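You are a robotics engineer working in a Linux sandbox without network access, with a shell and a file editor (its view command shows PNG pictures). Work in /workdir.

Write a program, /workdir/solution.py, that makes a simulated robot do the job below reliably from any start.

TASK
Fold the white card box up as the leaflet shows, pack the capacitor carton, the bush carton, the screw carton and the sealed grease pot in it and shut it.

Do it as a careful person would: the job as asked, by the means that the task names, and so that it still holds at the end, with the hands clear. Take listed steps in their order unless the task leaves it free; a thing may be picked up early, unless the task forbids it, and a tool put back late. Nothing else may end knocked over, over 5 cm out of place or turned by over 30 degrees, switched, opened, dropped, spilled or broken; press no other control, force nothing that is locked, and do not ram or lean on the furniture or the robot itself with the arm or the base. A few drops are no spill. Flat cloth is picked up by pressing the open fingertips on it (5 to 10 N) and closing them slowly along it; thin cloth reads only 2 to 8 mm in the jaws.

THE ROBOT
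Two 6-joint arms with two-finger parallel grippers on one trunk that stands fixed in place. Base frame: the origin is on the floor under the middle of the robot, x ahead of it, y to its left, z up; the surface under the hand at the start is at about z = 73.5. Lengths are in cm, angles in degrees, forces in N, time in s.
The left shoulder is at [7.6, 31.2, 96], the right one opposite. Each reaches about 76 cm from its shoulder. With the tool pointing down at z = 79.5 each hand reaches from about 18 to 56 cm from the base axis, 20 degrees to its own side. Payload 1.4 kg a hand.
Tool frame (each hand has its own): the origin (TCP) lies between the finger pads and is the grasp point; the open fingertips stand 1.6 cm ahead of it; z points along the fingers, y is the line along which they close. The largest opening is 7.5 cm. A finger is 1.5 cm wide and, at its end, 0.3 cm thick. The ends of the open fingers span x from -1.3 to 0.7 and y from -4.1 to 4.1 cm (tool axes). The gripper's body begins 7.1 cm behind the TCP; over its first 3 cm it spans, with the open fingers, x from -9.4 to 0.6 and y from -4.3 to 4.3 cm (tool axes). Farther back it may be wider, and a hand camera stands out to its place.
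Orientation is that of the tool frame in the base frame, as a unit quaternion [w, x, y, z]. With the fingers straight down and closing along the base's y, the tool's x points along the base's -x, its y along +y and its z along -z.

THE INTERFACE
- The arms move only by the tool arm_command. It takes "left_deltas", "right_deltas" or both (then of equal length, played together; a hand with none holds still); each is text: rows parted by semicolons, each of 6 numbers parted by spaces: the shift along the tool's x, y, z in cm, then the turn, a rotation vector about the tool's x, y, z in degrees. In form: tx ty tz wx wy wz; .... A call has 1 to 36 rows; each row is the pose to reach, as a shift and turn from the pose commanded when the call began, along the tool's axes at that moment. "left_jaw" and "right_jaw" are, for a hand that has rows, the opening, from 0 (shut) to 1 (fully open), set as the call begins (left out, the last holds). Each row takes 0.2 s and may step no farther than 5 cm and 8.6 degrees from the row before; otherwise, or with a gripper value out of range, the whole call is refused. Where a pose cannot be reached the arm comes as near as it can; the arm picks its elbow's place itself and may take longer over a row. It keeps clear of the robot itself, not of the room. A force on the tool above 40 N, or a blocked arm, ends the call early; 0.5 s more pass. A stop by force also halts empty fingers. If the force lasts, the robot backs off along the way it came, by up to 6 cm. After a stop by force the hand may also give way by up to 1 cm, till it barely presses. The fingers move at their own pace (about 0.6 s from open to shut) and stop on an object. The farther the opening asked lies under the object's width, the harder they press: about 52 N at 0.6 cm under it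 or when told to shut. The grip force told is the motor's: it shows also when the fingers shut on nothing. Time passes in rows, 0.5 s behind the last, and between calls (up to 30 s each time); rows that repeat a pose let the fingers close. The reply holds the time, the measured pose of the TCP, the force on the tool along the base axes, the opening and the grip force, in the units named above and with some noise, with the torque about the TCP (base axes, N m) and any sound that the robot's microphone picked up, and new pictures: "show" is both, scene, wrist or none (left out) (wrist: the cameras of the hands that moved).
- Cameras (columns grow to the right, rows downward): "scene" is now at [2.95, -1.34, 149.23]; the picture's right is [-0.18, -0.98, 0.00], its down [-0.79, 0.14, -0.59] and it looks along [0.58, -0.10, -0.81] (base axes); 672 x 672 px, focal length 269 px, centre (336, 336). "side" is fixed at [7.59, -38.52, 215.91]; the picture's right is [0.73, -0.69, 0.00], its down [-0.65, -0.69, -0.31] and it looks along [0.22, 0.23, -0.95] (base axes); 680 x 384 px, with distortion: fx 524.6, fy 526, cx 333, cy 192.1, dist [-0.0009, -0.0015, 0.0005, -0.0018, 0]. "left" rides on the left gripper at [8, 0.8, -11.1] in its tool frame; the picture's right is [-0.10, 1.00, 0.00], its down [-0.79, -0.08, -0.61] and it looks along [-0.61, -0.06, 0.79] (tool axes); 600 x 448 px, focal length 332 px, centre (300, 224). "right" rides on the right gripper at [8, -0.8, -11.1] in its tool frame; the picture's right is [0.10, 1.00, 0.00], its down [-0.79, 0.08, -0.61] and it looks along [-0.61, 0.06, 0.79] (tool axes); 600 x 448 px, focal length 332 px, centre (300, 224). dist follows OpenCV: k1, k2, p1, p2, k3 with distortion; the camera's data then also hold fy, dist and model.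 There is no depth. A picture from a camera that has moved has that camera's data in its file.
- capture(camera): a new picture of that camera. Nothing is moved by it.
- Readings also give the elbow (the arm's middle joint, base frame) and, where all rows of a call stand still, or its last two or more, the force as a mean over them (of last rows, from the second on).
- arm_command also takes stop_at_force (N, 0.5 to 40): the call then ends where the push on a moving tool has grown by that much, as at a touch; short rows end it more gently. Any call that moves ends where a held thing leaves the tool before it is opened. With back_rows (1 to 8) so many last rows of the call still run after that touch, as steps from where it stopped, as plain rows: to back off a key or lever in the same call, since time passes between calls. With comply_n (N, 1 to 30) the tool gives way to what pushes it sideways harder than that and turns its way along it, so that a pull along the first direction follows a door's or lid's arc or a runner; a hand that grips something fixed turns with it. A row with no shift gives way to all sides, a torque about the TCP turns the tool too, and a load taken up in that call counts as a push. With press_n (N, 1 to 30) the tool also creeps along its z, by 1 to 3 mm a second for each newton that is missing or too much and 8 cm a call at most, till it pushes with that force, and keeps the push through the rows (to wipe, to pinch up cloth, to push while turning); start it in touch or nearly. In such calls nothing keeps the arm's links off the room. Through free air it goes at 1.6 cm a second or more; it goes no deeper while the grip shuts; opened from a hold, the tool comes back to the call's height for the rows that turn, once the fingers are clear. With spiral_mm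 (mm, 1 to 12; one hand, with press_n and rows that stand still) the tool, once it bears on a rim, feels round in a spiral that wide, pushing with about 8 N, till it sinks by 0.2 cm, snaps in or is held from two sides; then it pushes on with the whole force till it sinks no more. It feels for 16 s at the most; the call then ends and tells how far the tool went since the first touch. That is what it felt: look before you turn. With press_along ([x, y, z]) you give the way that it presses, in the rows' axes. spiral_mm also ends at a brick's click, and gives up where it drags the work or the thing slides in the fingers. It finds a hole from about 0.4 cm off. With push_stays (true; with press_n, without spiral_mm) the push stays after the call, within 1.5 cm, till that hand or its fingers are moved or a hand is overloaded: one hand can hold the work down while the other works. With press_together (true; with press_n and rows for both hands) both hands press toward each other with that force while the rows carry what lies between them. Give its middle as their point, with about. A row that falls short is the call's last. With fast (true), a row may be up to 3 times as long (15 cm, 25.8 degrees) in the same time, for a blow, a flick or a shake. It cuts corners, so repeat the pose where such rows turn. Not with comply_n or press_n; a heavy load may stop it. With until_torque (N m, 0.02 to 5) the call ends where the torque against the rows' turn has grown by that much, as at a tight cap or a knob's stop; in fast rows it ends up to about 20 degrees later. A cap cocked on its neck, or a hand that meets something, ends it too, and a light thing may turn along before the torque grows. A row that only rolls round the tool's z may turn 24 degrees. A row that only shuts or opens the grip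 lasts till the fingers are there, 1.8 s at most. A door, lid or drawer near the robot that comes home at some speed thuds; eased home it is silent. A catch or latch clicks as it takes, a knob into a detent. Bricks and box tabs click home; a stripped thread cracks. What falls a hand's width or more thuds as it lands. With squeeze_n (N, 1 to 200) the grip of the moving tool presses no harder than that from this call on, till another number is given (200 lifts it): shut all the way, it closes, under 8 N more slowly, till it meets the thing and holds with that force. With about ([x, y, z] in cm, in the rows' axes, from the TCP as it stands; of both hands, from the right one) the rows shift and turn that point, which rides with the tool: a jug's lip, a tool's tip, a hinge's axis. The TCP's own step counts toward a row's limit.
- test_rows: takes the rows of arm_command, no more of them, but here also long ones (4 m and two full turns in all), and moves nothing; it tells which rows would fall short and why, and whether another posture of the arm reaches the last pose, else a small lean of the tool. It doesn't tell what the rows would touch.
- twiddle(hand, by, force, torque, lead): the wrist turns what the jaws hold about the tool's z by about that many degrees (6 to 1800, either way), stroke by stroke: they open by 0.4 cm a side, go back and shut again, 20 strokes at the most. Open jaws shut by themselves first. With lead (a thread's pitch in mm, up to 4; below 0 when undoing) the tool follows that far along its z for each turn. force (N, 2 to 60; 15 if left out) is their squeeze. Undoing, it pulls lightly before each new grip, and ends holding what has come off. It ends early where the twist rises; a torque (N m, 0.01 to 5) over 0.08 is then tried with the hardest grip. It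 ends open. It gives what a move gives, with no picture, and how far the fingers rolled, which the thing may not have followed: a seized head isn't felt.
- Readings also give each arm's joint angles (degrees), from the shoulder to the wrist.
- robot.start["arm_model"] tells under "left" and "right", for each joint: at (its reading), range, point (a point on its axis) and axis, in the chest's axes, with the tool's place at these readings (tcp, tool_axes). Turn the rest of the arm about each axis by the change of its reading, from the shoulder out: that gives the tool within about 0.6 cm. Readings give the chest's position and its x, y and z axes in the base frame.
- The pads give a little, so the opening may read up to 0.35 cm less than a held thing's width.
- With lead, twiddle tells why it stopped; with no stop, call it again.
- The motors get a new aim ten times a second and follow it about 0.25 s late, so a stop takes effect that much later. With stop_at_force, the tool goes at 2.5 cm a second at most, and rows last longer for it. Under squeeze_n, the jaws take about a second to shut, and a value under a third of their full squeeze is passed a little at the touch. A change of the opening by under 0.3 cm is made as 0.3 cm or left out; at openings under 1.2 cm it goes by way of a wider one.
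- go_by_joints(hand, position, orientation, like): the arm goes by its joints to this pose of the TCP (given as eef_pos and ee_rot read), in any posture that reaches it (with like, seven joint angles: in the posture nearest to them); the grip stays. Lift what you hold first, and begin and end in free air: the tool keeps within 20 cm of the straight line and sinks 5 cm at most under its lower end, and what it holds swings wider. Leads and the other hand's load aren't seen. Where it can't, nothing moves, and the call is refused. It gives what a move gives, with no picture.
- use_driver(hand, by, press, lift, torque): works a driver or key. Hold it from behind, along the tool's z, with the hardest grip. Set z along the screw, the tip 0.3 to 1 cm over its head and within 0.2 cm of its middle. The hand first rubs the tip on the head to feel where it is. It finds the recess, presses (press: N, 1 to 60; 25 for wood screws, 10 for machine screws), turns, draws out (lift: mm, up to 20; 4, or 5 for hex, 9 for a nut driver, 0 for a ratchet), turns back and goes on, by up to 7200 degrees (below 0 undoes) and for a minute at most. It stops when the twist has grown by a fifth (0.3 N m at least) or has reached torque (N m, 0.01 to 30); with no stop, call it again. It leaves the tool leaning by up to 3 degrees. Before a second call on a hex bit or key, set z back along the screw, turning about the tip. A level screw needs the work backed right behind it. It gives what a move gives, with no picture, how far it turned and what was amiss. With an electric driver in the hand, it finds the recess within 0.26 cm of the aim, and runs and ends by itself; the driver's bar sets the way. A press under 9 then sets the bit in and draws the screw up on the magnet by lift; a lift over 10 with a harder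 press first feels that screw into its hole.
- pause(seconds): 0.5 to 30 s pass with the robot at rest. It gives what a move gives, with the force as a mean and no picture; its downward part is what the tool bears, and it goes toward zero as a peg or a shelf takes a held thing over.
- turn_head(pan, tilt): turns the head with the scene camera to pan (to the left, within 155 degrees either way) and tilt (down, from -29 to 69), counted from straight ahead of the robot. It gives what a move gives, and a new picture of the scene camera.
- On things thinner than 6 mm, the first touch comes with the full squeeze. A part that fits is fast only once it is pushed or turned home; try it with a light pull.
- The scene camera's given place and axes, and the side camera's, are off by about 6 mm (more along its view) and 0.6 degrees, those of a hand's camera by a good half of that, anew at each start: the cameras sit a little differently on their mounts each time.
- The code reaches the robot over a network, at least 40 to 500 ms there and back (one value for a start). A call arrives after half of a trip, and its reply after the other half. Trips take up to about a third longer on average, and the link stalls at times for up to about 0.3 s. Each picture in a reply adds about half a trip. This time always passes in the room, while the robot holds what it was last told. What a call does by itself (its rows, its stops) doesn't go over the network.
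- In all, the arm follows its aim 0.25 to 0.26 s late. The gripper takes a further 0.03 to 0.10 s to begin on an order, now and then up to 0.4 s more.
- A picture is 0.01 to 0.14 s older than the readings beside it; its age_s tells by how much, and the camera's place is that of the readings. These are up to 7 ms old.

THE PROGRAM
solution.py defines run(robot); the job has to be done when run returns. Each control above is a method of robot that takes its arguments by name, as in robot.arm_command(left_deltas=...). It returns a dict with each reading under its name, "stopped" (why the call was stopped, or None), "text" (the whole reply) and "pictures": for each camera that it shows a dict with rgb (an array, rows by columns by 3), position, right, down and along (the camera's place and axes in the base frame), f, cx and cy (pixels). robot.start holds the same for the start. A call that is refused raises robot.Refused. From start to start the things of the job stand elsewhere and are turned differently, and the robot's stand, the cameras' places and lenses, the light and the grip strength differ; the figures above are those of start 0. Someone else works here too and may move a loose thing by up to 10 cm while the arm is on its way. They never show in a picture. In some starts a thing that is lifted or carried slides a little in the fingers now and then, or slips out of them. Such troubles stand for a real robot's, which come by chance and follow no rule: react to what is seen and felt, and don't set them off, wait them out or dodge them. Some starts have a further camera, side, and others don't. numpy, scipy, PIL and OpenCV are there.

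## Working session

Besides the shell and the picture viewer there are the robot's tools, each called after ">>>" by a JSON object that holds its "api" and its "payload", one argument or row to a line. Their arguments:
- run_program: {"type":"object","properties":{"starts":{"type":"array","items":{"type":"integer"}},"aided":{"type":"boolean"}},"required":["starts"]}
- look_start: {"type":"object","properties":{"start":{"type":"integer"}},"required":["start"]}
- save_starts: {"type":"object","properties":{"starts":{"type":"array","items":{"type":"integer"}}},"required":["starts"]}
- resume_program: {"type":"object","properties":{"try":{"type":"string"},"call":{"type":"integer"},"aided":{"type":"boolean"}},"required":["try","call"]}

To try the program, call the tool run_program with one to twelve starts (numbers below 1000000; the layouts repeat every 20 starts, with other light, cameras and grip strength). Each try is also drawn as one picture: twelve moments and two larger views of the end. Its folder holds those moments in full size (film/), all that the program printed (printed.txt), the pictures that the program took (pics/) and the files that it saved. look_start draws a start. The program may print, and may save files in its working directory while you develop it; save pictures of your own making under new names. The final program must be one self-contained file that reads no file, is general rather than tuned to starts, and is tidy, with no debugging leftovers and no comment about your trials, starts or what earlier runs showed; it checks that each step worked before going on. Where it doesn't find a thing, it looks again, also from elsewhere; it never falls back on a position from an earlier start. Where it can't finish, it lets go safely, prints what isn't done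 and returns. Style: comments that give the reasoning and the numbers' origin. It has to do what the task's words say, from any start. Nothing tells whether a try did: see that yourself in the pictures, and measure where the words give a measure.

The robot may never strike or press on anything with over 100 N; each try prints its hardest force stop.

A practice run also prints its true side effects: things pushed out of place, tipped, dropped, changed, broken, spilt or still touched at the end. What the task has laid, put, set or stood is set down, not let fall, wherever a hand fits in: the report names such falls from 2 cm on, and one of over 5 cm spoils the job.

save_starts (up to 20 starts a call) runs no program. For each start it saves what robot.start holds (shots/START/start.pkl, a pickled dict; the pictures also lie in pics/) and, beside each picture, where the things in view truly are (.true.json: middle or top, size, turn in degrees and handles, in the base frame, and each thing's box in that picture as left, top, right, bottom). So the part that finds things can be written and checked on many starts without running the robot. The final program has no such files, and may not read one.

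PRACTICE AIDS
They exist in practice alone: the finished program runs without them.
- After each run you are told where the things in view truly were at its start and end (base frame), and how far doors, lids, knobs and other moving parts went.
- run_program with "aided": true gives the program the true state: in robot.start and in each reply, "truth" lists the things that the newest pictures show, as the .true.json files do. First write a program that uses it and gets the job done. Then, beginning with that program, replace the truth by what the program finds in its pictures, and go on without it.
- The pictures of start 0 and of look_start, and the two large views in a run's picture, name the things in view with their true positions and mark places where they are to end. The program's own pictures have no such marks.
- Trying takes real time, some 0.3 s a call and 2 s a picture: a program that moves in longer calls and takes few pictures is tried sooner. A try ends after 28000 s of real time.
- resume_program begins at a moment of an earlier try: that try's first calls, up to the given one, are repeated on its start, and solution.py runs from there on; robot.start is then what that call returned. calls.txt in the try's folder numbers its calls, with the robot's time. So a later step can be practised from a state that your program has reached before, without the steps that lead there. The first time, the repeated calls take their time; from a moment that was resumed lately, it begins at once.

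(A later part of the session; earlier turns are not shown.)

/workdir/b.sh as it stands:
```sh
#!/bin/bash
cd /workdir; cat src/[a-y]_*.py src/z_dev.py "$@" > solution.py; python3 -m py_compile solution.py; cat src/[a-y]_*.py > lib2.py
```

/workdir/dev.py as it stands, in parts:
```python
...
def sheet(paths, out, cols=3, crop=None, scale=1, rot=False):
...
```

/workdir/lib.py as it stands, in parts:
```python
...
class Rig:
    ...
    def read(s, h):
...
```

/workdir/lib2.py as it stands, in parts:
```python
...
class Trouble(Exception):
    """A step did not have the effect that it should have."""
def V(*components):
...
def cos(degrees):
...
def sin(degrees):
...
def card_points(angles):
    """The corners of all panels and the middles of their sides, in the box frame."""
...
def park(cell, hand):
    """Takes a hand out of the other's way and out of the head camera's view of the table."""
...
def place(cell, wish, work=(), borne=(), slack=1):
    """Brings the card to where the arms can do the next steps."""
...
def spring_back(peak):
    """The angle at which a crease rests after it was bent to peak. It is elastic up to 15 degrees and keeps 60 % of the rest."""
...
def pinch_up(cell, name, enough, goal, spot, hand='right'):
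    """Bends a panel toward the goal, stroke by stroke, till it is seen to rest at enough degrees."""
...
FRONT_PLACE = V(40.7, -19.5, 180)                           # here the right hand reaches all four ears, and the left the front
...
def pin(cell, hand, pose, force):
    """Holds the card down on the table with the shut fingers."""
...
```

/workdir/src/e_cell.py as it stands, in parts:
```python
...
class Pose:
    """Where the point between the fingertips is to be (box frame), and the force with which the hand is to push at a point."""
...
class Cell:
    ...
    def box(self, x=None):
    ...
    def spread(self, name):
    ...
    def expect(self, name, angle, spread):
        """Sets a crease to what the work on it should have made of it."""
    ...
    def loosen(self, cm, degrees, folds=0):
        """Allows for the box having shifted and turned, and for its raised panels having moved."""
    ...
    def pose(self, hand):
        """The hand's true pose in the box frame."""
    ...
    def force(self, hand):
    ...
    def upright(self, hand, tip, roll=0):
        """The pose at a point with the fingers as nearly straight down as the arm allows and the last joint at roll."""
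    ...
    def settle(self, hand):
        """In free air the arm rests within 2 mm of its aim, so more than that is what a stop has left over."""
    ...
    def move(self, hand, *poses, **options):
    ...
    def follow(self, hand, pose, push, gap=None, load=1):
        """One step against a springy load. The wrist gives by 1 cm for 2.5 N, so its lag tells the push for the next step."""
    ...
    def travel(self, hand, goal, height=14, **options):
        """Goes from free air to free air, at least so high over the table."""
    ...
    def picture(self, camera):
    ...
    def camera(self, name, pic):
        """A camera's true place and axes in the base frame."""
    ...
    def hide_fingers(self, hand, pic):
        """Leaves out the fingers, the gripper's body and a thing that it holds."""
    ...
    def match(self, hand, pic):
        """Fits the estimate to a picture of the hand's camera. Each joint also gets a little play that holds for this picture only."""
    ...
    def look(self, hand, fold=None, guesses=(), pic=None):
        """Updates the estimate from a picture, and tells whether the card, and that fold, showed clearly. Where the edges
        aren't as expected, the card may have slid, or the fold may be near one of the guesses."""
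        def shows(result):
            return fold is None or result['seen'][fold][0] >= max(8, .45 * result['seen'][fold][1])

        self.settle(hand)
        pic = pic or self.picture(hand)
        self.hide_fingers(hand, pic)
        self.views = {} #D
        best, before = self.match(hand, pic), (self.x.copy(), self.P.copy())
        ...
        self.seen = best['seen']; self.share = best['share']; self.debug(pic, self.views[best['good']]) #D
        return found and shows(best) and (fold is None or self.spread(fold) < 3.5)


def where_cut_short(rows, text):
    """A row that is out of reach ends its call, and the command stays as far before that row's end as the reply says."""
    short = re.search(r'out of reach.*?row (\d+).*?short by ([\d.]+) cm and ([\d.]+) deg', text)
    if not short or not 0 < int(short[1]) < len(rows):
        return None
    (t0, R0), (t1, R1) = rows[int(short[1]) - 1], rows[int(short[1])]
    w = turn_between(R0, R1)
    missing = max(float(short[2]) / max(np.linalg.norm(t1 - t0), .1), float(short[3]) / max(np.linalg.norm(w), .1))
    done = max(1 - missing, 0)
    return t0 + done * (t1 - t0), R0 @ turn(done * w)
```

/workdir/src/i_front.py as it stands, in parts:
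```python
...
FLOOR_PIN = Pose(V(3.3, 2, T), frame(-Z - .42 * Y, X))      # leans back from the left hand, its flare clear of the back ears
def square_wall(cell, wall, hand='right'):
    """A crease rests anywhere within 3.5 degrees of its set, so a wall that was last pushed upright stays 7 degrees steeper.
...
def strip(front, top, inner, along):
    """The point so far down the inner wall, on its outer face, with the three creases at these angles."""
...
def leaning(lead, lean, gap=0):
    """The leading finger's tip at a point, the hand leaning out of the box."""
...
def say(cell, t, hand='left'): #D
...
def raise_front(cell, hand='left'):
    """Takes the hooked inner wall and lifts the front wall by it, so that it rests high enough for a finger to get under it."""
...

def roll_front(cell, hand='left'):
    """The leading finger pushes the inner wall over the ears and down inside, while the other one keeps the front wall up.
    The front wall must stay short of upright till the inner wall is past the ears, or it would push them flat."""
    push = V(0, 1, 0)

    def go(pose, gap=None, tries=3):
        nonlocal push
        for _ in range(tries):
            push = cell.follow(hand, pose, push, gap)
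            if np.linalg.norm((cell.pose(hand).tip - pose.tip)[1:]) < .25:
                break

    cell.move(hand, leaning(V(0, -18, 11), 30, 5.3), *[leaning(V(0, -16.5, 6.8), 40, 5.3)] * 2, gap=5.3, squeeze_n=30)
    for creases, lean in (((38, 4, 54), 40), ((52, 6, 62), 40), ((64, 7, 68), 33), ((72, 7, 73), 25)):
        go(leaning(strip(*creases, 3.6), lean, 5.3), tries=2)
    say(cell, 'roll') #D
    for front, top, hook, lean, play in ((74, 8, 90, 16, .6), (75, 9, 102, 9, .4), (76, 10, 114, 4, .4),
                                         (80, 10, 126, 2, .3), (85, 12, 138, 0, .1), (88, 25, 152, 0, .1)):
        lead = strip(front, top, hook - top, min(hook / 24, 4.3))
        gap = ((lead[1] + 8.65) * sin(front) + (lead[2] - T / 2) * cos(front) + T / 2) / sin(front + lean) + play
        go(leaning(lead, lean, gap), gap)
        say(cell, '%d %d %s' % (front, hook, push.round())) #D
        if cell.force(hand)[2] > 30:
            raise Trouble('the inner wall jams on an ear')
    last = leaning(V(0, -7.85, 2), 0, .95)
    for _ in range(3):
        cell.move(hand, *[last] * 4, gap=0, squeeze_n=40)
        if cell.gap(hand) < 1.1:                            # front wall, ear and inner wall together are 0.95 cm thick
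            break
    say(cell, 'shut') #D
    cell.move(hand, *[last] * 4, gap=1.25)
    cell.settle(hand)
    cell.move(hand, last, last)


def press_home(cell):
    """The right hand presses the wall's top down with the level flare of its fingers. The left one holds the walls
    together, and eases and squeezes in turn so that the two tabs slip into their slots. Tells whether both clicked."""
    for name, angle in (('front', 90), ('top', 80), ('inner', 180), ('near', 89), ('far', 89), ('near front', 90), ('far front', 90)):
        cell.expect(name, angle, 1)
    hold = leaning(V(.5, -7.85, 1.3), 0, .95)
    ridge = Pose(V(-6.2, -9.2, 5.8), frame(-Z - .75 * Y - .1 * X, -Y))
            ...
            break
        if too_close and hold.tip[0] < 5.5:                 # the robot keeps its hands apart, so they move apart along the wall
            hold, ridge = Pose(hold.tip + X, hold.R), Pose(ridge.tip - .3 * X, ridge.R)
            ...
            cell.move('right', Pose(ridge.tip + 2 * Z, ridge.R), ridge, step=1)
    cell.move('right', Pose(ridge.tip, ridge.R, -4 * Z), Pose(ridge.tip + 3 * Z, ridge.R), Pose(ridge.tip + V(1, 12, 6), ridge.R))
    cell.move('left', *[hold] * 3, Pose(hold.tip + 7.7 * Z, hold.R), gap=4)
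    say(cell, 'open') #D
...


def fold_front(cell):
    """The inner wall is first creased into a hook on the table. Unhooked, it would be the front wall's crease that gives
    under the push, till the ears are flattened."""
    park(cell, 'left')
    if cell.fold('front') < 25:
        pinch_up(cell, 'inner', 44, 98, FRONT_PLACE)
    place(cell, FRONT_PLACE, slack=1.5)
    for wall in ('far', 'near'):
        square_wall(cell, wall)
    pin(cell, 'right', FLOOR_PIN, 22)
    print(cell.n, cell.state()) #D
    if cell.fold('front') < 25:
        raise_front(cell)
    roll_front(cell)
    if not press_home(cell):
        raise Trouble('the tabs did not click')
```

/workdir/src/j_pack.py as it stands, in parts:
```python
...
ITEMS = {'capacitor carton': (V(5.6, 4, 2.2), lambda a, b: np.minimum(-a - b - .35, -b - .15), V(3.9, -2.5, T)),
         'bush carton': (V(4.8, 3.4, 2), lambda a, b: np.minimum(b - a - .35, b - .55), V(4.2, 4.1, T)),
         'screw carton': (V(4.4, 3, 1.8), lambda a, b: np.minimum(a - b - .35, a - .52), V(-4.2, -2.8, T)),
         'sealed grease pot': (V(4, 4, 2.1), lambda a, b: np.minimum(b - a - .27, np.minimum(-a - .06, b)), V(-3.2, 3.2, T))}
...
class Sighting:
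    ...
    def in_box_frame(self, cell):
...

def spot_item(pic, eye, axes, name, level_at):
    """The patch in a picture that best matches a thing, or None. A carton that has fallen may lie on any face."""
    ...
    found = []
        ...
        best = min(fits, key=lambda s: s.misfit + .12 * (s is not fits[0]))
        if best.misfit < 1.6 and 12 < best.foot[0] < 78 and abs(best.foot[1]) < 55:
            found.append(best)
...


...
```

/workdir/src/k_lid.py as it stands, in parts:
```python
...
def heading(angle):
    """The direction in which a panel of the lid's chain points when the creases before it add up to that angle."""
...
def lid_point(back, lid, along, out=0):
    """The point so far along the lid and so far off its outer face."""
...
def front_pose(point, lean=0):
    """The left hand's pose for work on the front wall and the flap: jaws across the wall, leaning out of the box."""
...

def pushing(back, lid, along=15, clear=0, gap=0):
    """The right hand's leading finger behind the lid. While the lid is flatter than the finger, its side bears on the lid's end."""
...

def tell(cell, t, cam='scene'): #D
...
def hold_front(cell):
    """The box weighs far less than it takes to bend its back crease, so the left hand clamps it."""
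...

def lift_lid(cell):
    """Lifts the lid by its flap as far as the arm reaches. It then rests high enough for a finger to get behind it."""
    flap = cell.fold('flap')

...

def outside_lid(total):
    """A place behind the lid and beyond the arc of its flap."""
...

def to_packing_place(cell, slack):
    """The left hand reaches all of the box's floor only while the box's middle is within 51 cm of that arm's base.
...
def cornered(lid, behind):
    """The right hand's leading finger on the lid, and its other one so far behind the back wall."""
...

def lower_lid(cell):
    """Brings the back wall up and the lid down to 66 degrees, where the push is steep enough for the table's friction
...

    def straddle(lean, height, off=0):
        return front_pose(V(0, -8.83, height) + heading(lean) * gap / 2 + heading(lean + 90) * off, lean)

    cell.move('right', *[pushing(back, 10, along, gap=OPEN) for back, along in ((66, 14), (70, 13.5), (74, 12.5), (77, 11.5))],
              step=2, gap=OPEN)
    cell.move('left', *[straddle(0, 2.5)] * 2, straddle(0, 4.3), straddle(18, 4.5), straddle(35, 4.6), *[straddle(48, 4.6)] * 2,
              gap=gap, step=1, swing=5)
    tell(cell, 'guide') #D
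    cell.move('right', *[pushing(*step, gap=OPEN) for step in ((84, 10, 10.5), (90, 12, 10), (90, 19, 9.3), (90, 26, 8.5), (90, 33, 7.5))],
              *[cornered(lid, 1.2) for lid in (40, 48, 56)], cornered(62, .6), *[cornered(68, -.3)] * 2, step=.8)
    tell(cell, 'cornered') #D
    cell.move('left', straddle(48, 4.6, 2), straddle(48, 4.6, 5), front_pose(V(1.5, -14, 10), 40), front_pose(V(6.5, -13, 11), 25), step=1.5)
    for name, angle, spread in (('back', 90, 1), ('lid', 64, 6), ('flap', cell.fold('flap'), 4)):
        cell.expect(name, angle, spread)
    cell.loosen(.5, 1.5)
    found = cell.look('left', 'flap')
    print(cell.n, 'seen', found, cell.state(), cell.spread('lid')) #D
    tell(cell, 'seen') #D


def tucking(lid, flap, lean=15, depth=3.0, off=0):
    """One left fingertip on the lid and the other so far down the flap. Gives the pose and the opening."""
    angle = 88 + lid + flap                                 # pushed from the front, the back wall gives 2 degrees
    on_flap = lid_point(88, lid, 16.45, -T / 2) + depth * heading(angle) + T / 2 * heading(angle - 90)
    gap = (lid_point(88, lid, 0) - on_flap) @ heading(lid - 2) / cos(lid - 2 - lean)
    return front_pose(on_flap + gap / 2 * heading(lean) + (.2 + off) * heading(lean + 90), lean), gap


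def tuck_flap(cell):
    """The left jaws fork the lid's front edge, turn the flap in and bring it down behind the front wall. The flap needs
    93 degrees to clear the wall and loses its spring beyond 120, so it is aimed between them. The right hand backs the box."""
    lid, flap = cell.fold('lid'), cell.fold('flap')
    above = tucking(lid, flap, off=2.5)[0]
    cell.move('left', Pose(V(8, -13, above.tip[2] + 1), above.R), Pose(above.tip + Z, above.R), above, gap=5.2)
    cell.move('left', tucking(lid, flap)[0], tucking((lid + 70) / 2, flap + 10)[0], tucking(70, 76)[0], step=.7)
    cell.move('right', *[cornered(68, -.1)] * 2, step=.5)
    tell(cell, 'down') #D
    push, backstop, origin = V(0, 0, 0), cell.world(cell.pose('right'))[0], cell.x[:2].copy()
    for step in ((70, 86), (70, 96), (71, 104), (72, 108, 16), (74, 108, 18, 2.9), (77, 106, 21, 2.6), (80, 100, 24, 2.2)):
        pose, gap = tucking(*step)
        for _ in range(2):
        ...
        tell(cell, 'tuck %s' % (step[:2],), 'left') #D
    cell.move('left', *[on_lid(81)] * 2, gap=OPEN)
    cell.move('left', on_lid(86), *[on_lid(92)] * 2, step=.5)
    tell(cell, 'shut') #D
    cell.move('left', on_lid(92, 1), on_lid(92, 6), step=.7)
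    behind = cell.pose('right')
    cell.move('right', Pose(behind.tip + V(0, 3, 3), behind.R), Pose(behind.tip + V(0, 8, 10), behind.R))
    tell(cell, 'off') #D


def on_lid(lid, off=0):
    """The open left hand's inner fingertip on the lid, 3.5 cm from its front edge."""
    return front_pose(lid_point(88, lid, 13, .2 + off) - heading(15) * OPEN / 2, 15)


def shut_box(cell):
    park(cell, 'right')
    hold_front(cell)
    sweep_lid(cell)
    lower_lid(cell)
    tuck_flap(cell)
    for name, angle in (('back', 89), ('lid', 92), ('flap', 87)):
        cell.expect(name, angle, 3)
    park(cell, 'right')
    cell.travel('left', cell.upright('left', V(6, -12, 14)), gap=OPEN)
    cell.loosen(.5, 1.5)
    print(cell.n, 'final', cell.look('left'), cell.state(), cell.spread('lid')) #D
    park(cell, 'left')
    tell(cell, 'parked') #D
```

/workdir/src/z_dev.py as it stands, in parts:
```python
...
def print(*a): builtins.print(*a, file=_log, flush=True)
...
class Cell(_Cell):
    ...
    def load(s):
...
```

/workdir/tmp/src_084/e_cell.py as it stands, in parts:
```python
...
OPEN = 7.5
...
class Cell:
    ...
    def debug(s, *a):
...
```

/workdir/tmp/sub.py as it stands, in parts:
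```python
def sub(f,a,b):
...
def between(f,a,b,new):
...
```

View /workdir/tmp/a.png

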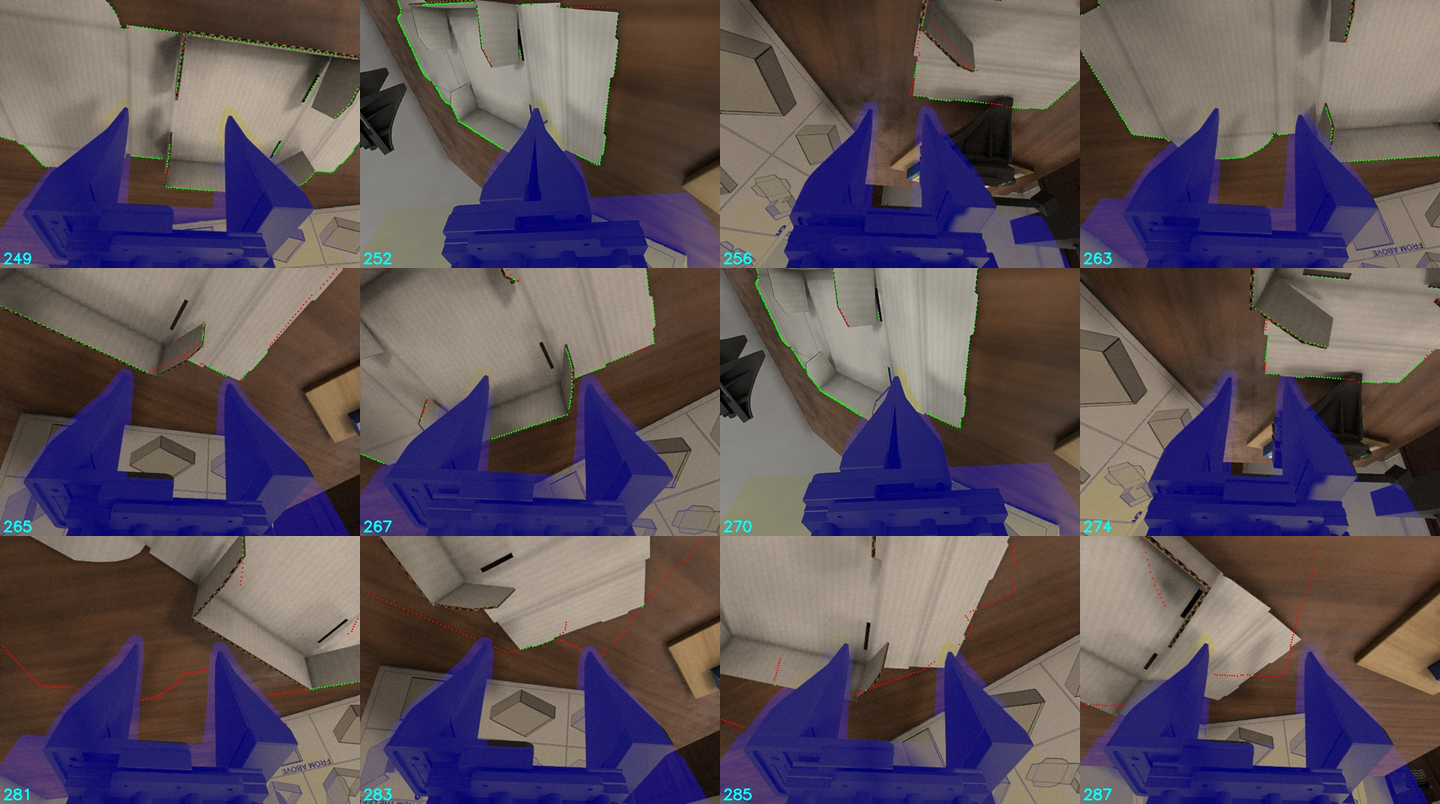

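```bash
cd /workdir && sed -n 8,22p dev.py; grep -l 'final False' runs/08[467]*/log.txt; python3 - <<'E'
import dev,glob,subprocess
bad=subprocess.getoutput("grep -l 'final False' runs/08[467]*/log.txt").rsplit('/',1)[0]
fs=[sorted(glob.glob(d+'/v*.jpg'))[k] for d in sorted(glob.glob('runs/087*'))[:2]+[bad] for k in (-2,-1)]
dev.sheet(fs,'tmp/a.png',cols=3,scale=.7)
E
```

```text
def ray(c, u, v):
    return c['along'] + c['right'] * (u - c['cx']) / c['f'] + c['down'] * (v - c['cy']) / c['f']
def onz(c, u, v, z):
    d = ray(c, u, v); return c['position'] + d * (z - c['position'][2]) / d[2]
def sheet(paths, out, cols=3, crop=None, scale=1, rot=False):
    ims = [Image.open(p).convert('RGB') if isinstance(p, str) else Image.fromarray(p) for p in paths]
    if crop: ims = [i.crop(crop) for i in ims]
    if rot: ims = [i.rotate(180) for i in ims]
    if scale != 1: ims = [i.resize((int(i.width * scale), int(i.height * scale)), Image.LANCZOS) for i in ims]
    w = max(i.width for i in ims); h = max(i.height for i in ims)
    W = Image.new('RGB', (w * cols, h * ((len(ims) + cols - 1) // cols)))
    for k, i in enumerate(ims): W.paste(i, ((k % cols) * w, (k // cols) * h))
    W.save(out)
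def top(c, s=4, X=(0, 90), Y=(-65, 45), z=73.6):
    ys, xs = np.meshgrid(np.arange(Y[1], Y[0], -1 / s), np.arange(X[1], X[0], -1 / s))
runs/086_start49/log.txt
```

View /workdir/tmp/a.png

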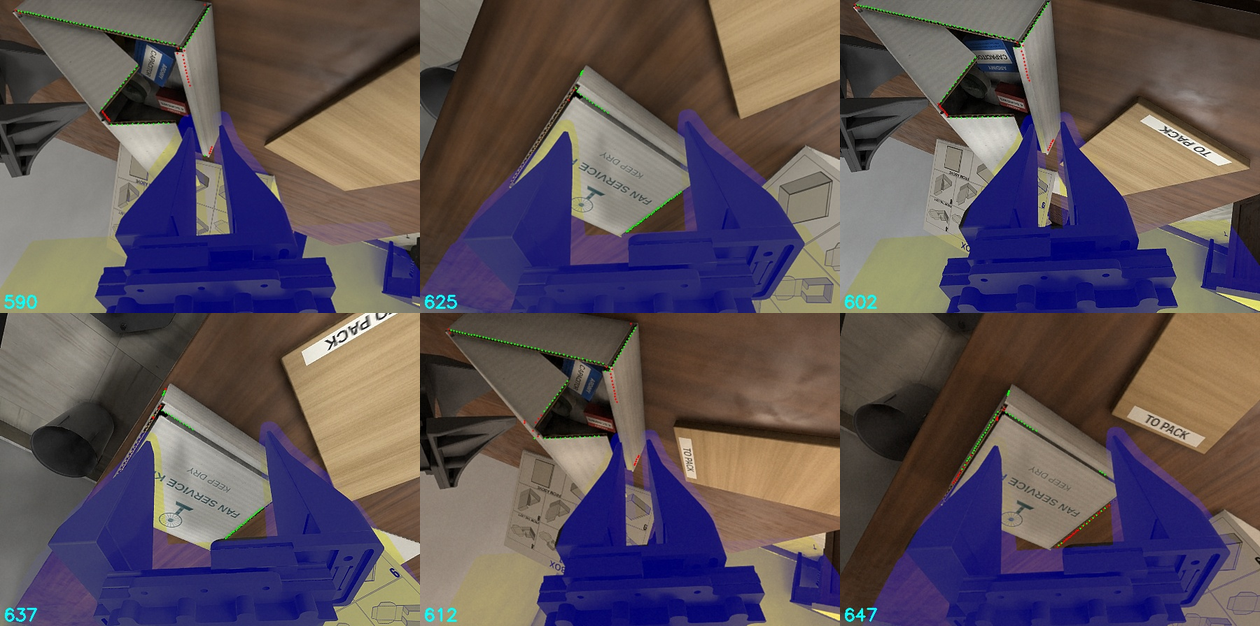

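```bash
cd /workdir && cp -r src tmp/src_087 && cat r.sh && cat tmp/sub.py && python3 - <<'E'
exec(open('/workdir/tmp/sub.py').read())
# recognise
sub('e_cell', '''        return found and shows(best) and (fold is None or self.spread(fold) < 3.5)
''', '''        return found and shows(best) and (fold is None or self.spread(fold) < 3.5)

    def recognise(self, hand, folds, states):
        """Takes that one of several states of some creases which explains a new picture best, and returns the picture."""
        pic = self.picture(hand)
        self.hide_fingers(hand, pic)
        self.loosen(.5, 1.5)
        fits = []
        for state in states:
            for fold, angle in zip(folds, state):
                self.expect(fold, angle, 5)
            fits.append(self.match(hand, pic))
        best = max(fits, key=lambda fit: fit['good'] * fit['share'])
        self.x, self.P = best['x'], best['P']
        self.seen = best['seen']; self.debug(pic, self.views[best['good']]) #D
        print(self.n, 'recognise', ['%d %.2f' % (fit['good'], fit['share']) for fit in fits], self.state()) #D
        return pic
''')
E
grep -n "def sub" -A8 tmp/sub.py | head -3; grep -c recognise src/e_cell.py
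```

```text
#!/bin/bash
# r.sh <run prefix> <call> files... : build a solution that resumes with the estimate kept at that call
cd /workdir; D=$(ls -d runs/$1*); N=$2; shift; shift
python3 - <<P
import pickle
import os
open('tmp/kept.py','w').write('KEPT = %r\nRESUME = $N\nTABLEMAP = %r\n' % (open('$D/k%03d.pkl' % $N,'rb').read(), open('$D/table.z','rb').read() if os.path.exists('$D/table.z') else None))
P
./b.sh tmp/kept.py "$@"
def sub(f,a,b):
    p='/workdir/src/'+f; s=open(p).read(); assert s.count(a)==1,(f,a,s.count(a)); open(p,'w').write(s.replace(a,b))
def between(f,a,b,new):
    p='/workdir/src/'+f; s=open(p).read(); i=s.index(a); j=s.index(b,i) if b else len(s); open(p,'w').write(s[:i]+new+s[j:])
1:def sub(f,a,b):
2-    p='/workdir/src/'+f; s=open(p).read(); assert s.count(a)==1,(f,a,s.count(a)); open(p,'w').write(s.replace(a,b))
3-def between(f,a,b,new):
0Traceback (most recent call last):
  File "<stdin>", line 3, in <module>
  File "<string>", line 2, in sub
FileNotFoundError: [Errno 2] No such file or directory: '/workdir/src/e_cell'
```

```bash
cd /workdir && python3 - <<'E'
exec(open('/workdir/tmp/sub.py').read())
sub('e_cell.py', '''        return found and shows(best) and (fold is None or self.spread(fold) < 3.5)
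''', '''        return found and shows(best) and (fold is None or self.spread(fold) < 3.5)

    def recognise(self, hand, folds, states):
        """Takes that one of several states of some creases which explains a new picture best, and returns the picture."""
        pic = self.picture(hand)
        self.hide_fingers(hand, pic)
        self.loosen(.5, 1.5)
        fits = []
        for state in states:
            for fold, angle in zip(folds, state):
                self.expect(fold, angle, 5)
            fits.append(self.match(hand, pic))
        best = max(fits, key=lambda fit: fit['good'] * fit['share'])
        self.x, self.P = best['x'], best['P']
        self.seen = best['seen']; self.debug(pic, self.views[best['good']]) #D
        print(self.n, 'recognise', ['%d %.2f' % (fit['good'], fit['share']) for fit in fits], self.state()) #D
        return pic
''')

# front
between('i_front.py', 'def roll_front', 'def press_home', '''def roll_front(cell, hand='left'):
    """The leading finger pushes the inner wall over the ears and down inside, while the other one keeps the front wall up.
    The front wall must stay short of upright till the inner wall is past the ears, or it would push them flat."""
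    push = V(0, 1, 0)

    def go(pose, gap=None, tries=3):
        nonlocal push
        for _ in range(tries):
            push = cell.follow(hand, pose, push, gap)
            if np.linalg.norm((cell.pose(hand).tip - pose.tip)[1:]) < .25:
                break

    # Each step: the front wall's angle, the top's, the top's and inner wall's together, the hand's lean, the play in the jaws.
    if cell.fold('inner') < 80:
        cell.move(hand, leaning(V(0, -18, 11), 30, 5.3), *[leaning(V(0, -16.5, 6.8), 40, 5.3)] * 2, gap=5.3, squeeze_n=30)
        for creases, lean in (((38, 4, 54), 40), ((52, 6, 62), 40), ((64, 7, 68), 33), ((72, 7, 73), 25)):
            go(leaning(strip(*creases, 3.6), lean, 5.3), tries=2)
        steps = ((74, 8, 90, 16, .6), (75, 9, 102, 9, .4), (76, 10, 114, 4, .4), (80, 10, 126, 2, .3), (85, 12, 138, 0, .1))
    else:                                                   # it has been rolled before and has sprung back half way
        cell.travel(hand, leaning(V(0, -13, 12), 38, OPEN), gap=OPEN, squeeze_n=30)
        cell.move(hand, leaning(V(0, -10.5, 7.6), 38, OPEN), step=1.5)
        steps = ((52, 38, 112, 38, .6), (62, 38, 112, 26, .6), (72, 38, 114, 14, .4), (80, 38, 126, 2, .3), (85, 38, 138, 0, .1))
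    say(cell, 'roll') #D
    for front, top, hook, lean, play in (*steps, (88, max(25, steps[-1][1]), 152, 0, .1)):
        lead = strip(front, top, hook - top, min(hook / 24, 4.3))
        gap = ((lead[1] + 8.65) * sin(front) + (lead[2] - T / 2) * cos(front) + T / 2) / sin(front + lean) + play
        go(leaning(lead, lean, gap), gap)
        say(cell, '%d %d %s' % (front, hook, push.round())) #D
        if cell.force(hand)[2] > 30:
            raise Trouble('the inner wall jams on an ear')


def close_walls(cell, hand='left'):
    """Squeezes the inner wall flat against the ears, and eases off so that the hand comes to rest without a load."""
    grip = leaning(V(0, -7.85, 2), 0, .95)
    for _ in range(3):
        cell.move(hand, *[grip] * 4, gap=0, squeeze_n=40)
        if cell.gap(hand) < 1.1:                            # front wall, ear and inner wall together are 0.95 cm thick
            break
    say(cell, 'shut') #D
    cell.move(hand, *[grip] * 4, gap=1.25)
    cell.settle(hand)
    cell.move(hand, grip, grip)


''')
sub('i_front.py', "hold = leaning(V(.5, -7.85, 1.3), 0, .95)", "hold = leaning(V(2.2, -7.85, 1.3), 0, .95)")
sub('i_front.py', "Pose(ridge.tip + 3 * Z, ridge.R), Pose(ridge.tip + V(1, 12, 6), ridge.R))", "Pose(ridge.tip + 3 * Z, ridge.R), Pose(V(-6.5, 1, 10), ridge.R))")
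sub('i_front.py', "Pose(hold.tip + 7.7 * Z, hold.R), gap=4)", "Pose(hold.tip + V(1, 0, 7.7), hold.R), gap=4)")
sub('i_front.py', "if too_close and hold.tip[0] < 5.5: ", "if too_close and hold.tip[0] < 5:   ")
between('i_front.py', 'def fold_front', None, '''def fold_front(cell):
    """The inner wall is first creased into a hook on the table. Unhooked, it would be the front wall's crease that gives
    under the push, till the ears are flattened."""
    park(cell, 'left')
    if cell.fold('front') > 25:                             # a try that failed has left it flat, hooked, sprung back or nearly home
        cell.travel('right', cell.upright('right', V(4, -7, 13)), gap=OPEN)
        cell.recognise('right', ('front', 'top', 'inner'), ((0, 2, 48), (38, 4, 52), (42, 15, 75), (45, 35, 100), (88, 65, 178)))
    flat, rolled_in = cell.fold('front') < 25, cell.fold('inner') > 150
    if flat:
        pinch_up(cell, 'inner', 44, 98, FRONT_PLACE)
    place(cell, FRONT_PLACE, slack=1.5)
    for wall in () if rolled_in else ('far', 'near'):
        square_wall(cell, wall)
    pin(cell, 'right', FLOOR_PIN, 22)
    print(cell.n, cell.state()) #D
    if flat:
        raise_front(cell)
    if rolled_in:
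        cell.travel('left', leaning(V(0, -6, 8), 0, 4.5), gap=4.5)
        cell.move('left', leaning(V(0, -6, 2), 0, 4.5), step=1.5)
    else:
        roll_front(cell)
    close_walls(cell)
    if not press_home(cell):
        raise Trouble('the tabs did not click')
''')

# lid
between('k_lid.py', 'def outside_lid', 'def to_packing_place', '''def outside_lid(back, lid=0):
    """A place behind the lid and beyond the arc of its flap."""
    return Pose(lid_point(back, lid, 21.5, 2) + 1.5 * X, pushing(0, 0).R)


def get_behind(cell):
    """Measures how the back wall and the lid rest, and takes the shut right fingers behind the lid."""
    height = max(23, card_points(cell.angles())[:, 2].max() + 3)
    cell.travel('right', cell.upright('right', V(3, 18, height)), height=height, gap=0)
    cell.expect('back', cell.fold('back'), 6)
    found = cell.look('right', 'back', range(0, 61, 15))
    print(cell.n, 'behind', found, cell.state()) #D
    back, lid = cell.fold('back'), cell.fold('lid')
    if back + lid < 14:
        raise Trouble('the lid has not come up')
    cell.travel('right', outside_lid(back, lid), height=outside_lid(back, lid).tip[2] + 7)
    cell.move('right', pushing(back, lid, clear=1.2), step=2)


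def sweep_lid(cell):
    """Pushes the lid up to 66 degrees. Its own crease takes a seventh of the angle."""
    angles = np.linspace(cell.fold('back') + cell.fold('lid'), 66, 7)
    cell.move('right', *[pushing(angle * 6 / 7, angle / 7) for angle in angles], step=2)


''')
sub('k_lid.py', '''        lift_lid(cell)
    sweep_lid(cell)''', '''        lift_lid(cell)
    get_behind(cell)
    sweep_lid(cell)''')
between('k_lid.py', 'def lower_lid', 'def tucking', '''def straddle(lean, height, off=0):
    """The left jaws astride the front wall, where they keep the box from sliding."""
    return front_pose(V(0, -8.83, height) + heading(lean) * ASTRIDE / 2 + heading(lean + 90) * off, lean)


def make_way(cell):
    """With the back wall nearly up, the push no longer lifts the box, so the left hand leans out of the flap's way."""
    cell.move('left', *[straddle(0, 2.5)] * 2, straddle(0, 4.3), straddle(18, 4.5), straddle(35, 4.6), *[straddle(48, 4.6)] * 2,
              gap=ASTRIDE, step=1, swing=5)
    tell(cell, 'guide') #D


def push_by_lid(cell):
    """The push moves down the lid as it goes, so that the back wall is upright before the wings come to the back ears."""
    sweep_lid(cell)
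    cell.move('right', *[pushing(back, 10, along, gap=OPEN) for back, along in ((66, 14), (70, 13.5), (74, 12.5), (77, 11.5))],
              step=2, gap=OPEN)
    make_way(cell)
    cell.move('right', *[pushing(*step, gap=OPEN) for step in ((84, 10, 10.5), (90, 12, 10), (90, 19, 9.3), (90, 26, 8.5), (90, 33, 7.5))],
              *[cornered(lid, 1.2) for lid in (40, 48, 56)], cornered(62, .6), *[cornered(68, -.3)] * 2, step=.8)


def push_by_wall(cell):
    """A lid that has been bent before would fold too early under a push, so then it is the back wall that is pushed."""
    def on_wall(back, clear=0):
        return Pose(lid_point(back, 0, -.8, .3 + clear) + 1.5 * X, pushing(0, 0).R)

    back, lid = cell.fold('back'), cell.fold('lid')
    cell.move('right', on_wall(back, 1.5), *map(on_wall, np.linspace(back, 68, 4)), step=2)
    make_way(cell)
    cell.move('right', on_wall(80), *[on_wall(90)] * 2, step=.8)
    tell(cell, 'wall up') #D
    cell.move('right', *[cornered(45, 0)] * 2, gap=OPEN)
    tell(cell, 'opened') #D
    cell.move('right', *[cornered(lid, -.1) for lid in (50, 56, 62)], *[cornered(68, -.3)] * 2, step=.8)


def sprung_open(cell):
    """Notes how the back wall and the lid will rest once they are let go."""
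    cell.expect('back', 40, 6)
    cell.expect('lid', spring_back(cell.fold('lid')), 8)


def lower_lid(cell):
    """Brings the back wall up and the lid down to 66 degrees, where the push is steep enough for the table's friction
    to hold the box. The left hand then comes away and measures lid and flap."""
    get_behind(cell)
    (push_by_lid if cell.fold('lid') < 20 else push_by_wall)(cell)
    tell(cell, 'cornered') #D
    cell.move('left', straddle(48, 4.6, 2), straddle(48, 4.6, 5), front_pose(V(1.5, -14, 10), 40), SIDE_VIEW, step=1.5)
    cell.expect('flap', cell.fold('flap'), 4)
    cell.recognise('left', ('back', 'lid'), ((90, 64), (78, 64), (90, 50)))
    tell(cell, 'seen') #D
    if cell.fold('back') < 83 or cell.fold('lid') < 54:
        sprung_open(cell)
        raise Trouble('the wings have not gone into the box')


''')
sub('k_lid.py', '''def pushing(''', '''SIDE_VIEW = front_pose(V(6.5, -13, 11), 25)                 # the left camera sees the edges of wing and flap from here
ASTRIDE = 1.7                                               # the opening with which the jaws slide freely on the front wall


def pushing(''')
between('k_lid.py', '''    cell.move('left', *[on_lid(81)] * 2, gap=OPEN)''', None, '''    cell.move('left', *[on_lid(81)] * 2, gap=OPEN)
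    press_lid(cell)
    behind = cell.pose('right')
    cell.move('right', Pose(behind.tip + V(0, 3, 3), behind.R), Pose(behind.tip + V(0, 8, 10), behind.R))
    tell(cell, 'off') #D


def on_lid(lid, off=0):
    """The open left hand's inner fingertip on the lid, 3.5 cm from its front edge."""
    return front_pose(lid_point(88, lid, 13, .2 + off) - heading(15) * OPEN / 2, 15)


def press_lid(cell):
    cell.move('left', on_lid(86), *[on_lid(92)] * 2, step=.5)
    tell(cell, 'shut') #D
    cell.move('left', on_lid(92, 1), on_lid(92, 6), step=.7)
    cell.expect('back', 88, 2)
    cell.expect('lid', 92, 2)


def is_shut(cell):
    """A lid that has sprung open shows the things in the box, and one that is ajar shows the edges of its wing and flap."""
    cell.travel('left', SIDE_VIEW, height=11, gap=ASTRIDE)
    pic = cell.recognise('left', ('lid', 'flap'), ((92, 88), (82, 96), (74, 100)))
    if any(spot_item(pic, *cell.camera('left', pic), name, lambda foot: T, .8) for name in ITEMS):
        sprung_open(cell)
        cell.expect('flap', 58, 6)
        raise Trouble('the lid has sprung open')
    return cell.fold('lid') > 86


def shut_box(cell):
    if cell.fold('lid') < 68:
        park(cell, 'right')
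        hold_front(cell)
        lower_lid(cell)
        tuck_flap(cell)
    park(cell, 'right')
    for _ in range(2):
        if is_shut(cell):
            return
        cell.travel('left', on_lid(cell.fold('lid'), 2), height=11, gap=OPEN)
        press_lid(cell)
    raise Trouble('the lid does not stay down')
''')
sub('j_pack.py', "def spot_item(pic, eye, axes, name, level_at):", "def spot_item(pic, eye, axes, name, level_at, tolerance=1.6):")
sub('j_pack.py', "if best.misfit < 1.6 and", "if best.misfit < tolerance and")
E
grep '=====' runs/087_start59/log.txt runs/087_start46/log.txt | cut -c1-70; grep -n -E '^(3[0-9][0-9]) (pin|wall grip)' runs/087_start59/log.txt | cut -c1-100
```

```text
runs/087_start59/log.txt:===== 0 finding the card [] boxerr -50.0 22.2
runs/087_start59/log.txt:===== 2 the side walls [] boxerr 1.0 -0.3 0.0
runs/087_start59/log.txt:===== 209 the ears [near 84/84 nf 0/-4 nb 0/-
runs/087_start59/log.txt:===== 267 the front wall [near 79/77 nf 90/91
runs/087_start59/log.txt:===== 419 creasing the wings and the flap [fr
runs/087_start59/log.txt:===== 568 the back wall [front 90/90 top 80/8
runs/087_start59/log.txt:===== 597 packing [front 89/90 top 80/78 inne
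runs/087_start59/log.txt:===== 662 shutting the lid [front 88/90 top 8
runs/087_start46/log.txt:===== 0 finding the card [] boxerr -46.7 27.6
runs/087_start46/log.txt:===== 2 the side walls [] boxerr 0.3 0.1 -1.0
runs/087_start46/log.txt:===== 166 the ears [near 85/85 nf 0/-7 nb 0/-
runs/087_start46/log.txt:===== 223 the front wall [near 78/78 nf 90/90
runs/087_start46/log.txt:===== 362 creasing the wings and the flap [fr
runs/087_start46/log.txt:===== 493 the back wall [front 90/90 top 80/8
runs/087_start46/log.txt:===== 522 packing [front 88/90 top 80/79 inne
runs/087_start46/log.txt:===== 587 shutting the lid [front 89/90 top 8
57:331 wall grip ('far', 91, 1, 0) room 18
58:336 wall grip ('near', 91, 1, 0) room 18
59:345 pin right [-2.78  2.52 19.3 ] [3.27 2.3  0.01]
```

```bash
cd /workdir && python3 - <<'E'
exec(open('/workdir/tmp/sub.py').read())
sub('j_pack.py', "def spot_item(pic, eye, axes, name, level_at, tolerance=1.6):", "def spot_item(pic, eye, axes, name, level_at):")
sub('j_pack.py', "if best.misfit < tolerance and", "if best.misfit < 1.6 and")
sub('k_lid.py', '''    if any(spot_item(pic, *cell.camera('left', pic), name, lambda foot: T, .8) for name in ITEMS):
''', '''    sightings = [spot_item(pic, *cell.camera('left', pic), name, lambda foot: T) for name in ITEMS]
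    print(cell.n, 'contents', [s and (round(s.misfit, 2), s.in_box_frame(cell)[0]) for s in sightings]) #D
    if any(s and s.misfit < .6 and np.all(abs(s.in_box_frame(cell)[0]) < 8) for s in sightings):
''')
E
cat > exp/lidfail.py <<'E'
FIRST = 7
_tuck = tuck_flap
def tuck_flap(cell):
    if hasattr(cell, 'once'): return _tuck(cell)
    cell.once = 1
    cell.move('right', *[cornered(74, -.3)] * 2, step=.8)
    behind = cell.pose('right')
    cell.move('right', Pose(behind.tip + V(0, 3, 3), behind.R), Pose(behind.tip + V(0, 8, 10), behind.R))
    cell.expect('back', 88, 2); cell.expect('lid', 92, 2)
    tell(cell, 'off')
E
./r.sh 087_start46 587 exp/lidfail.py
```

```text
(no output)
```

```bash
cd /workdir && sed -n '585,592p' runs/087_start46/calls.txt | cut -c1-140; wc -l runs/087_start46/calls.txt; grep -c test_rows runs/087_start46/calls.txt; grep -n '' runs/087_start46/calls.txt | grep -v test_rows | sed -n '224,225p;588,589p' | cut -c1-150
```

```text
585 908.5 s arm_command
586 911.2 s arm_command
587 911.3 s capture
588 914.8 s arm_command
589 918.8 s arm_command
590 920.8 s arm_command
591 920.9 s test_rows
592 921.0 s capture
737 runs/087_start46/calls.txt
98
250:250 429.8 s arm_command
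251:251 429.9 s capture
661:661 1042.5 s arm_command
662:662 1042.6 s capture
```

>>> {"api": "resume_program", "payload": {
  "try": "087_start46",
  "call": 660,
  "aided": true
}}

```text
start 46: the program ran to its end; ended at 1139 s after 51 calls; force stops 0; side effects: kitbox on the floor; picture: runs/088_start46/film.png
truly, at the start (base frame, cm): white card box middle [46.7, -27.6, 73.6], turned -171.0 degrees; capacitor carton middle [59.6, 12.2, 75.8], turned -109.0 degrees; white card box inside top [46.7, -27.8, 73.8], turned -171.0 degrees; bush carton middle [51.7, 7.6, 75.7], turned -109.0 degrees; screw carton middle [49.3, 15.9, 75.6], turned -109.0 degrees; sealed grease pot middle [42.2, 10.9, 75.7], turned -109.0 degrees; white card box right front ear middle [33.3, -18.3, 73.6], turned to -0.0 degrees (shut 90.0, open 0.0); white card box right side middle [35.0, -29.4, 73.6], turned to 0.0 degrees (shut 90.0, open 0.0); white card box front wall middle [45.0, -16.4, 73.6], turned to -0.0 degrees (shut 90.0, open 0.0); white card box wall top middle [44.5, -13.5, 73.6], turned to -0.0 degrees (shut 90.0, open 0.0); white card box inner wall middle [44.1, -10.6, 73.6], turned to -0.0 degrees (shut 90.0, open 0.0); white card box right back ear middle [36.7, -40.5, 73.6], turned to 0.0 degrees (shut 90.0, open 0.0); white card box left front ear middle [56.6, -14.7, 73.6], turned to -0.0 degrees (shut 90.0, open 0.0); white card box back wall middle [48.4, -38.8, 73.6], turned to -0.0 degrees (shut 90.0, open 0.0); white card box left side middle [58.4, -25.8, 73.6], turned to 0.0 degrees (shut 90.0, open 0.0); white card box left back ear middle [60.1, -37.0, 73.6], turned to 0.0 degrees (shut 90.0, open 0.0)
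truly, at the end (base frame, cm): white card box middle [22.4, 1.9, 6.7], turned -90.0 degrees; capacitor carton middle [30.8, -2.1, 6.0], turned 0.0 degrees; bush carton middle [29.2, -4.1, 3.0], turned -168.0 degrees; screw carton middle [29.5, 3.6, 2.2], turned -2.0 degrees; sealed grease pot middle [28.4, 0.3, 2.7], turned 22.0 degrees; spares board middle [51.4, 11.7, 74.1], turned -110.0 degrees; swing gear board middle [52.2, -19.3, 47.3], turned -90.0 degrees
truly, parts that move: white card box right front ear turns from 90 (shut) to 0 (open) degrees: -0 at the start, -25.5 to 166.1 on the way, 89.6 at the end; white card box right side turns from 90 (shut) to 0 (open) degrees: 0 at the start, 0 to 147.6 on the way, 88.6 at the end; white card box front wall turns from 90 (shut) to 0 (open) degrees: -0 at the start, -0.1 to 90.6 on the way, 89.7 at the end; white card box wall top turns from 90 (shut) to 0 (open) degrees: -0 at the start, -0.7 to 81.2 on the way, 75.9 at the end; white card box inner wall turns from 90 (shut) to 0 (open) degrees: -0 at the start, -0 to 127.2 on the way, 103.1 at the end; white card box right back ear turns from 90 (shut) to 0 (open) degrees: 0 at the start, -25.6 to 166.8 on the way, 90.3 at the end; white card box left front ear turns from 90 (shut) to 0 (open) degrees: -0 at the start, -22.8 to 164.4 on the way, 89.6 at the end; white card box back wall turns from 90 (shut) to 0 (open) degrees: -0 at the start, -1.4 to 91.2 on the way, 64.4 at the end
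```

```bash
cd /workdir && cut -c1-220 runs/088_start46/log.txt; tail -22 runs/088_start46/forces.txt; ls runs/088_start46/pics | tr '\n' ' '
```

```text
===== 587 shutting the lid [front 89/90 top 80/79 inner 180/179 back 29/28 flap 58/? near 89/89 nf 90/90 nb 90/90 nw 89/? far 89/89 ff 90/90 fb 90/90 fw 92/?] boxerr 0.1 0.0 0.3 m0
593 behind True [front 89/90 top 80/79 inner 180/180 back 28/28 flap 58/58 near 89/89 nf 90/90 nb 90/90 nw 89/88 far 89/89 ff 90/90 fb 90/90 fw 92/?] boxerr 0.2 0.0 0.4 m252
599 guide R [13.62 14.3 ] [-0.  1.  1.] L [-8.36  5.06] [-1.  0.  2.] box [-0.24 -0.13] back 28 lid 7 flap 58 nw 88 fw 92
601 cornered R [6.06 5.65] [-1.  4.  4.] L [-8.4   5.07] [-0. -2.  1.] box [-0.14 -0.03] back 90 lid 64 flap 58 nw 88 fw 92
603 recognise ['88 0.80', '68 0.38', '68 0.47'] [front 90/90 top 80/77 inner 180/179 back 90/90 lid 64/64 flap 56/58 near 89/89 nf 89/90 nb 90/90 nw 89/88 far 89/89 ff 90/90 fb 90/90 fw 92/92] boxerr 0.2 -0.2 0.1 m88
604 seen R [5.91 5.67] [0. 0. 2.] L [-13.03  10.87] [ 1. -1. -2.] box [-0.2   0.24] back 90 lid 64 flap 58 nw 88 fw 92
607 off R [13.82 15.31] [-1. -1. -4.] L [-12.95  10.88] [ 0. -1. -1.] box [-0.2   0.44] back 54 lid 38 flap 58 nw 88 fw 92
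610 recognise ['88 0.80', '66 0.65', '65 0.58'] [front 90/90 top 80/77 inner 180/179 back 89/54 lid 93/38 flap 88/58 near 89/89 nf 89/90 nb 90/90 nw 89/88 far 89/89 ff 90/90 fb 90/90 fw 92/92] boxerr 0.2 -0.2 0.0 m88
610 contents [(np.float64(0.36), array([ 2.88, -1.74,  0.28])), (np.float64(0.31), array([3.55, 4.69, 0.28])), (np.float64(0.13), array([-4.42, -2.35,  0.28])), (np.float64(0.07), array([-3.11,  3.13,  0.28]))]
Trouble with shutting the lid: the lid has sprung open
===== 611 shutting the lid [front 90/90 top 80/77 inner 180/179 back 40/54 lid 47/38 flap 58/58 near 89/89 nf 89/90 nb 90/90 nw 89/88 far 89/89 ff 90/90 fb 90/90 fw 92/92] boxerr 0.2 -0.2 0.0 m88
621 behind False [front 90/90 top 80/77 inner 180/180 back 45/46 lid 35/34 flap 56/58 near 89/89 nf 89/90 nb 90/90 nw 89/88 far 89/89 ff 90/90 fb 90/90 fw 92/92] boxerr 0.4 0.2 0.1 m115
626 guide R [10.96  3.92] [-2.  1. -3.] L [-8.29  5.03] [1. 0. 3.] box [-0.42 -0.1 ] back 65 lid 33 flap 58 nw 88 fw 92
628 wall up R [9.42 4.38] [-2.  3. -3.] L [-8.29  5.03] [ 1. -1.  4.] box [-0.32 -0.1 ] back 86 lid 33 flap 58 nw 88 fw 92
630 opened R [7.97 8.2 ] [ 2. 11.  5.] L [-9.83  3.92] [ -1. -11.   4.] box [0.98 1.5 ] back 91 lid 35 flap 58 nw 88 fw 92
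632 cornered R [7.8  6.37] [ 0. 20. 12.] L [-10.1    3.68] [  1. -14.   8.] box [1.78 2.3 ] back 91 lid 35 flap 58 nw 88 fw 92
   ! 633 stopped in row 11 (left hand): the held thing left the tool; the commanded pose is now the []
635 recognise ['21 0.16', '24 0.13', '27 0.13'] [front 90/90 top 80/76 inner 181/179 back 89/64 lid 49/35 flap 56/58 near 89/89 nf 89/90 nb 90/90 nw 89/88 far 89/89 ff 90/90 fb 90/90 fw 92/92] boxerr 5.8 -6.0 -3.6 m27
636 seen R [5.7  5.62] [0. 0. 0.] L [-14.22  10.55] [ 1. -1. -0.] box [-5.85  6.01] back 64 lid 35 flap 58 nw 88 fw 92
Trouble with shutting the lid: the wings have not gone into the box
   ! 637  ['heard: thud, thud, thud']
606 r tip [ 1.22 13.82 15.31] F [-1. -1. -4.] gap 7.50 grip 0
608 r tip [13.03 38.06 23.9 ] F [ 3. -2. -2.] gap 7.50 grip 0
609 l tip [  8.06 -12.94  10.89] F [ 0. -0. -1.] gap 1.68 grip 0
611 l tip [ 10.61 -14.96  15.65] F [-1.  0. -2.] gap 3.69 grip 0
612 l tip [  7.83 -57.58  23.93] F [ 2.  2. -2.] gap 3.69 grip 0
613 r tip [ 3.11  0.   14.21] F [ 6.  3. -2.] gap 7.50 grip 0
615 r tip [13.2  38.63 23.97] F [ 4. -4. -3.] gap 7.50 grip 0
616 l tip [ 1.59 -8.25  8.04] F [-1.  0.  2.] gap 3.69 grip 0
618 l tip [ 1.57 -8.16  2.51] F [ 1. -1.  2.] gap 3.69 grip 0
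619 l tip [ 1.56 -8.22  2.42] F [-0. -0. -0.] gap 0.87 grip 33
620 r tip [ 3.07 18.03 26.31] F [ 2.  0. -2.] gap 3.00 grip 0
622 r tip [ 1.64 18.39 24.67] F [2. 1. 2.] gap 0.00 grip 0
623 r tip [ 1.64 16.7  18.46] F [-1.  2.  2.] gap 0.00 grip 0
624 r tip [ 1.63 10.97  3.92] F [-2.  1. -3.] gap 0.00 grip 0
625 l tip [ 1.53 -8.29  5.03] F [1. 0. 3.] gap 1.68 grip 0
627 r tip [1.63 9.42 4.38] F [-2.  3. -3.] gap 0.00 grip 0
629 r tip [-0.21  7.97  8.2 ] F [ 2. 11.  5.] gap 7.41 grip 0
631 r tip [-1.74  7.8   6.37] F [ 0. 20. 12.] gap 7.41 grip 0
633 l tip [  8.51 -14.18  10.13] F [ 0. -1. -1.] gap 1.71 grip 4
634 l tip [  8.22 -13.7   10.54] F [ 1. -1. -0.] gap 1.74 grip 8
637 l tip [  9.27 -15.99  15.78] F [ 0. -1. -3.] gap 3.75 grip 0
638 r tip [3.82 9.4  9.33] F [-3. -1. -3.] gap 7.47 grip 0
718_left.json 718_left.png 720_left.json 720_left.png 724_right.json 724_right.png 731_scene.json 731_scene.png 733_scene.json 733_scene.png 735_left.json 735_left.png 736_scene.json 736_scene.png 739_scene.json 739_scene.png 742_left.json 742_left.png 746_right.json 746_right.png 749_left.json 749_left.png 753_right.json 753_right.png 758_scene.json 758_scene.png 760_scene.json 760_scene.png 762_scene.json 762_scene.png 764_scene.json 764_scene.png 767_left.json 767_left.png 768_scene.json 768_scene.png 
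```

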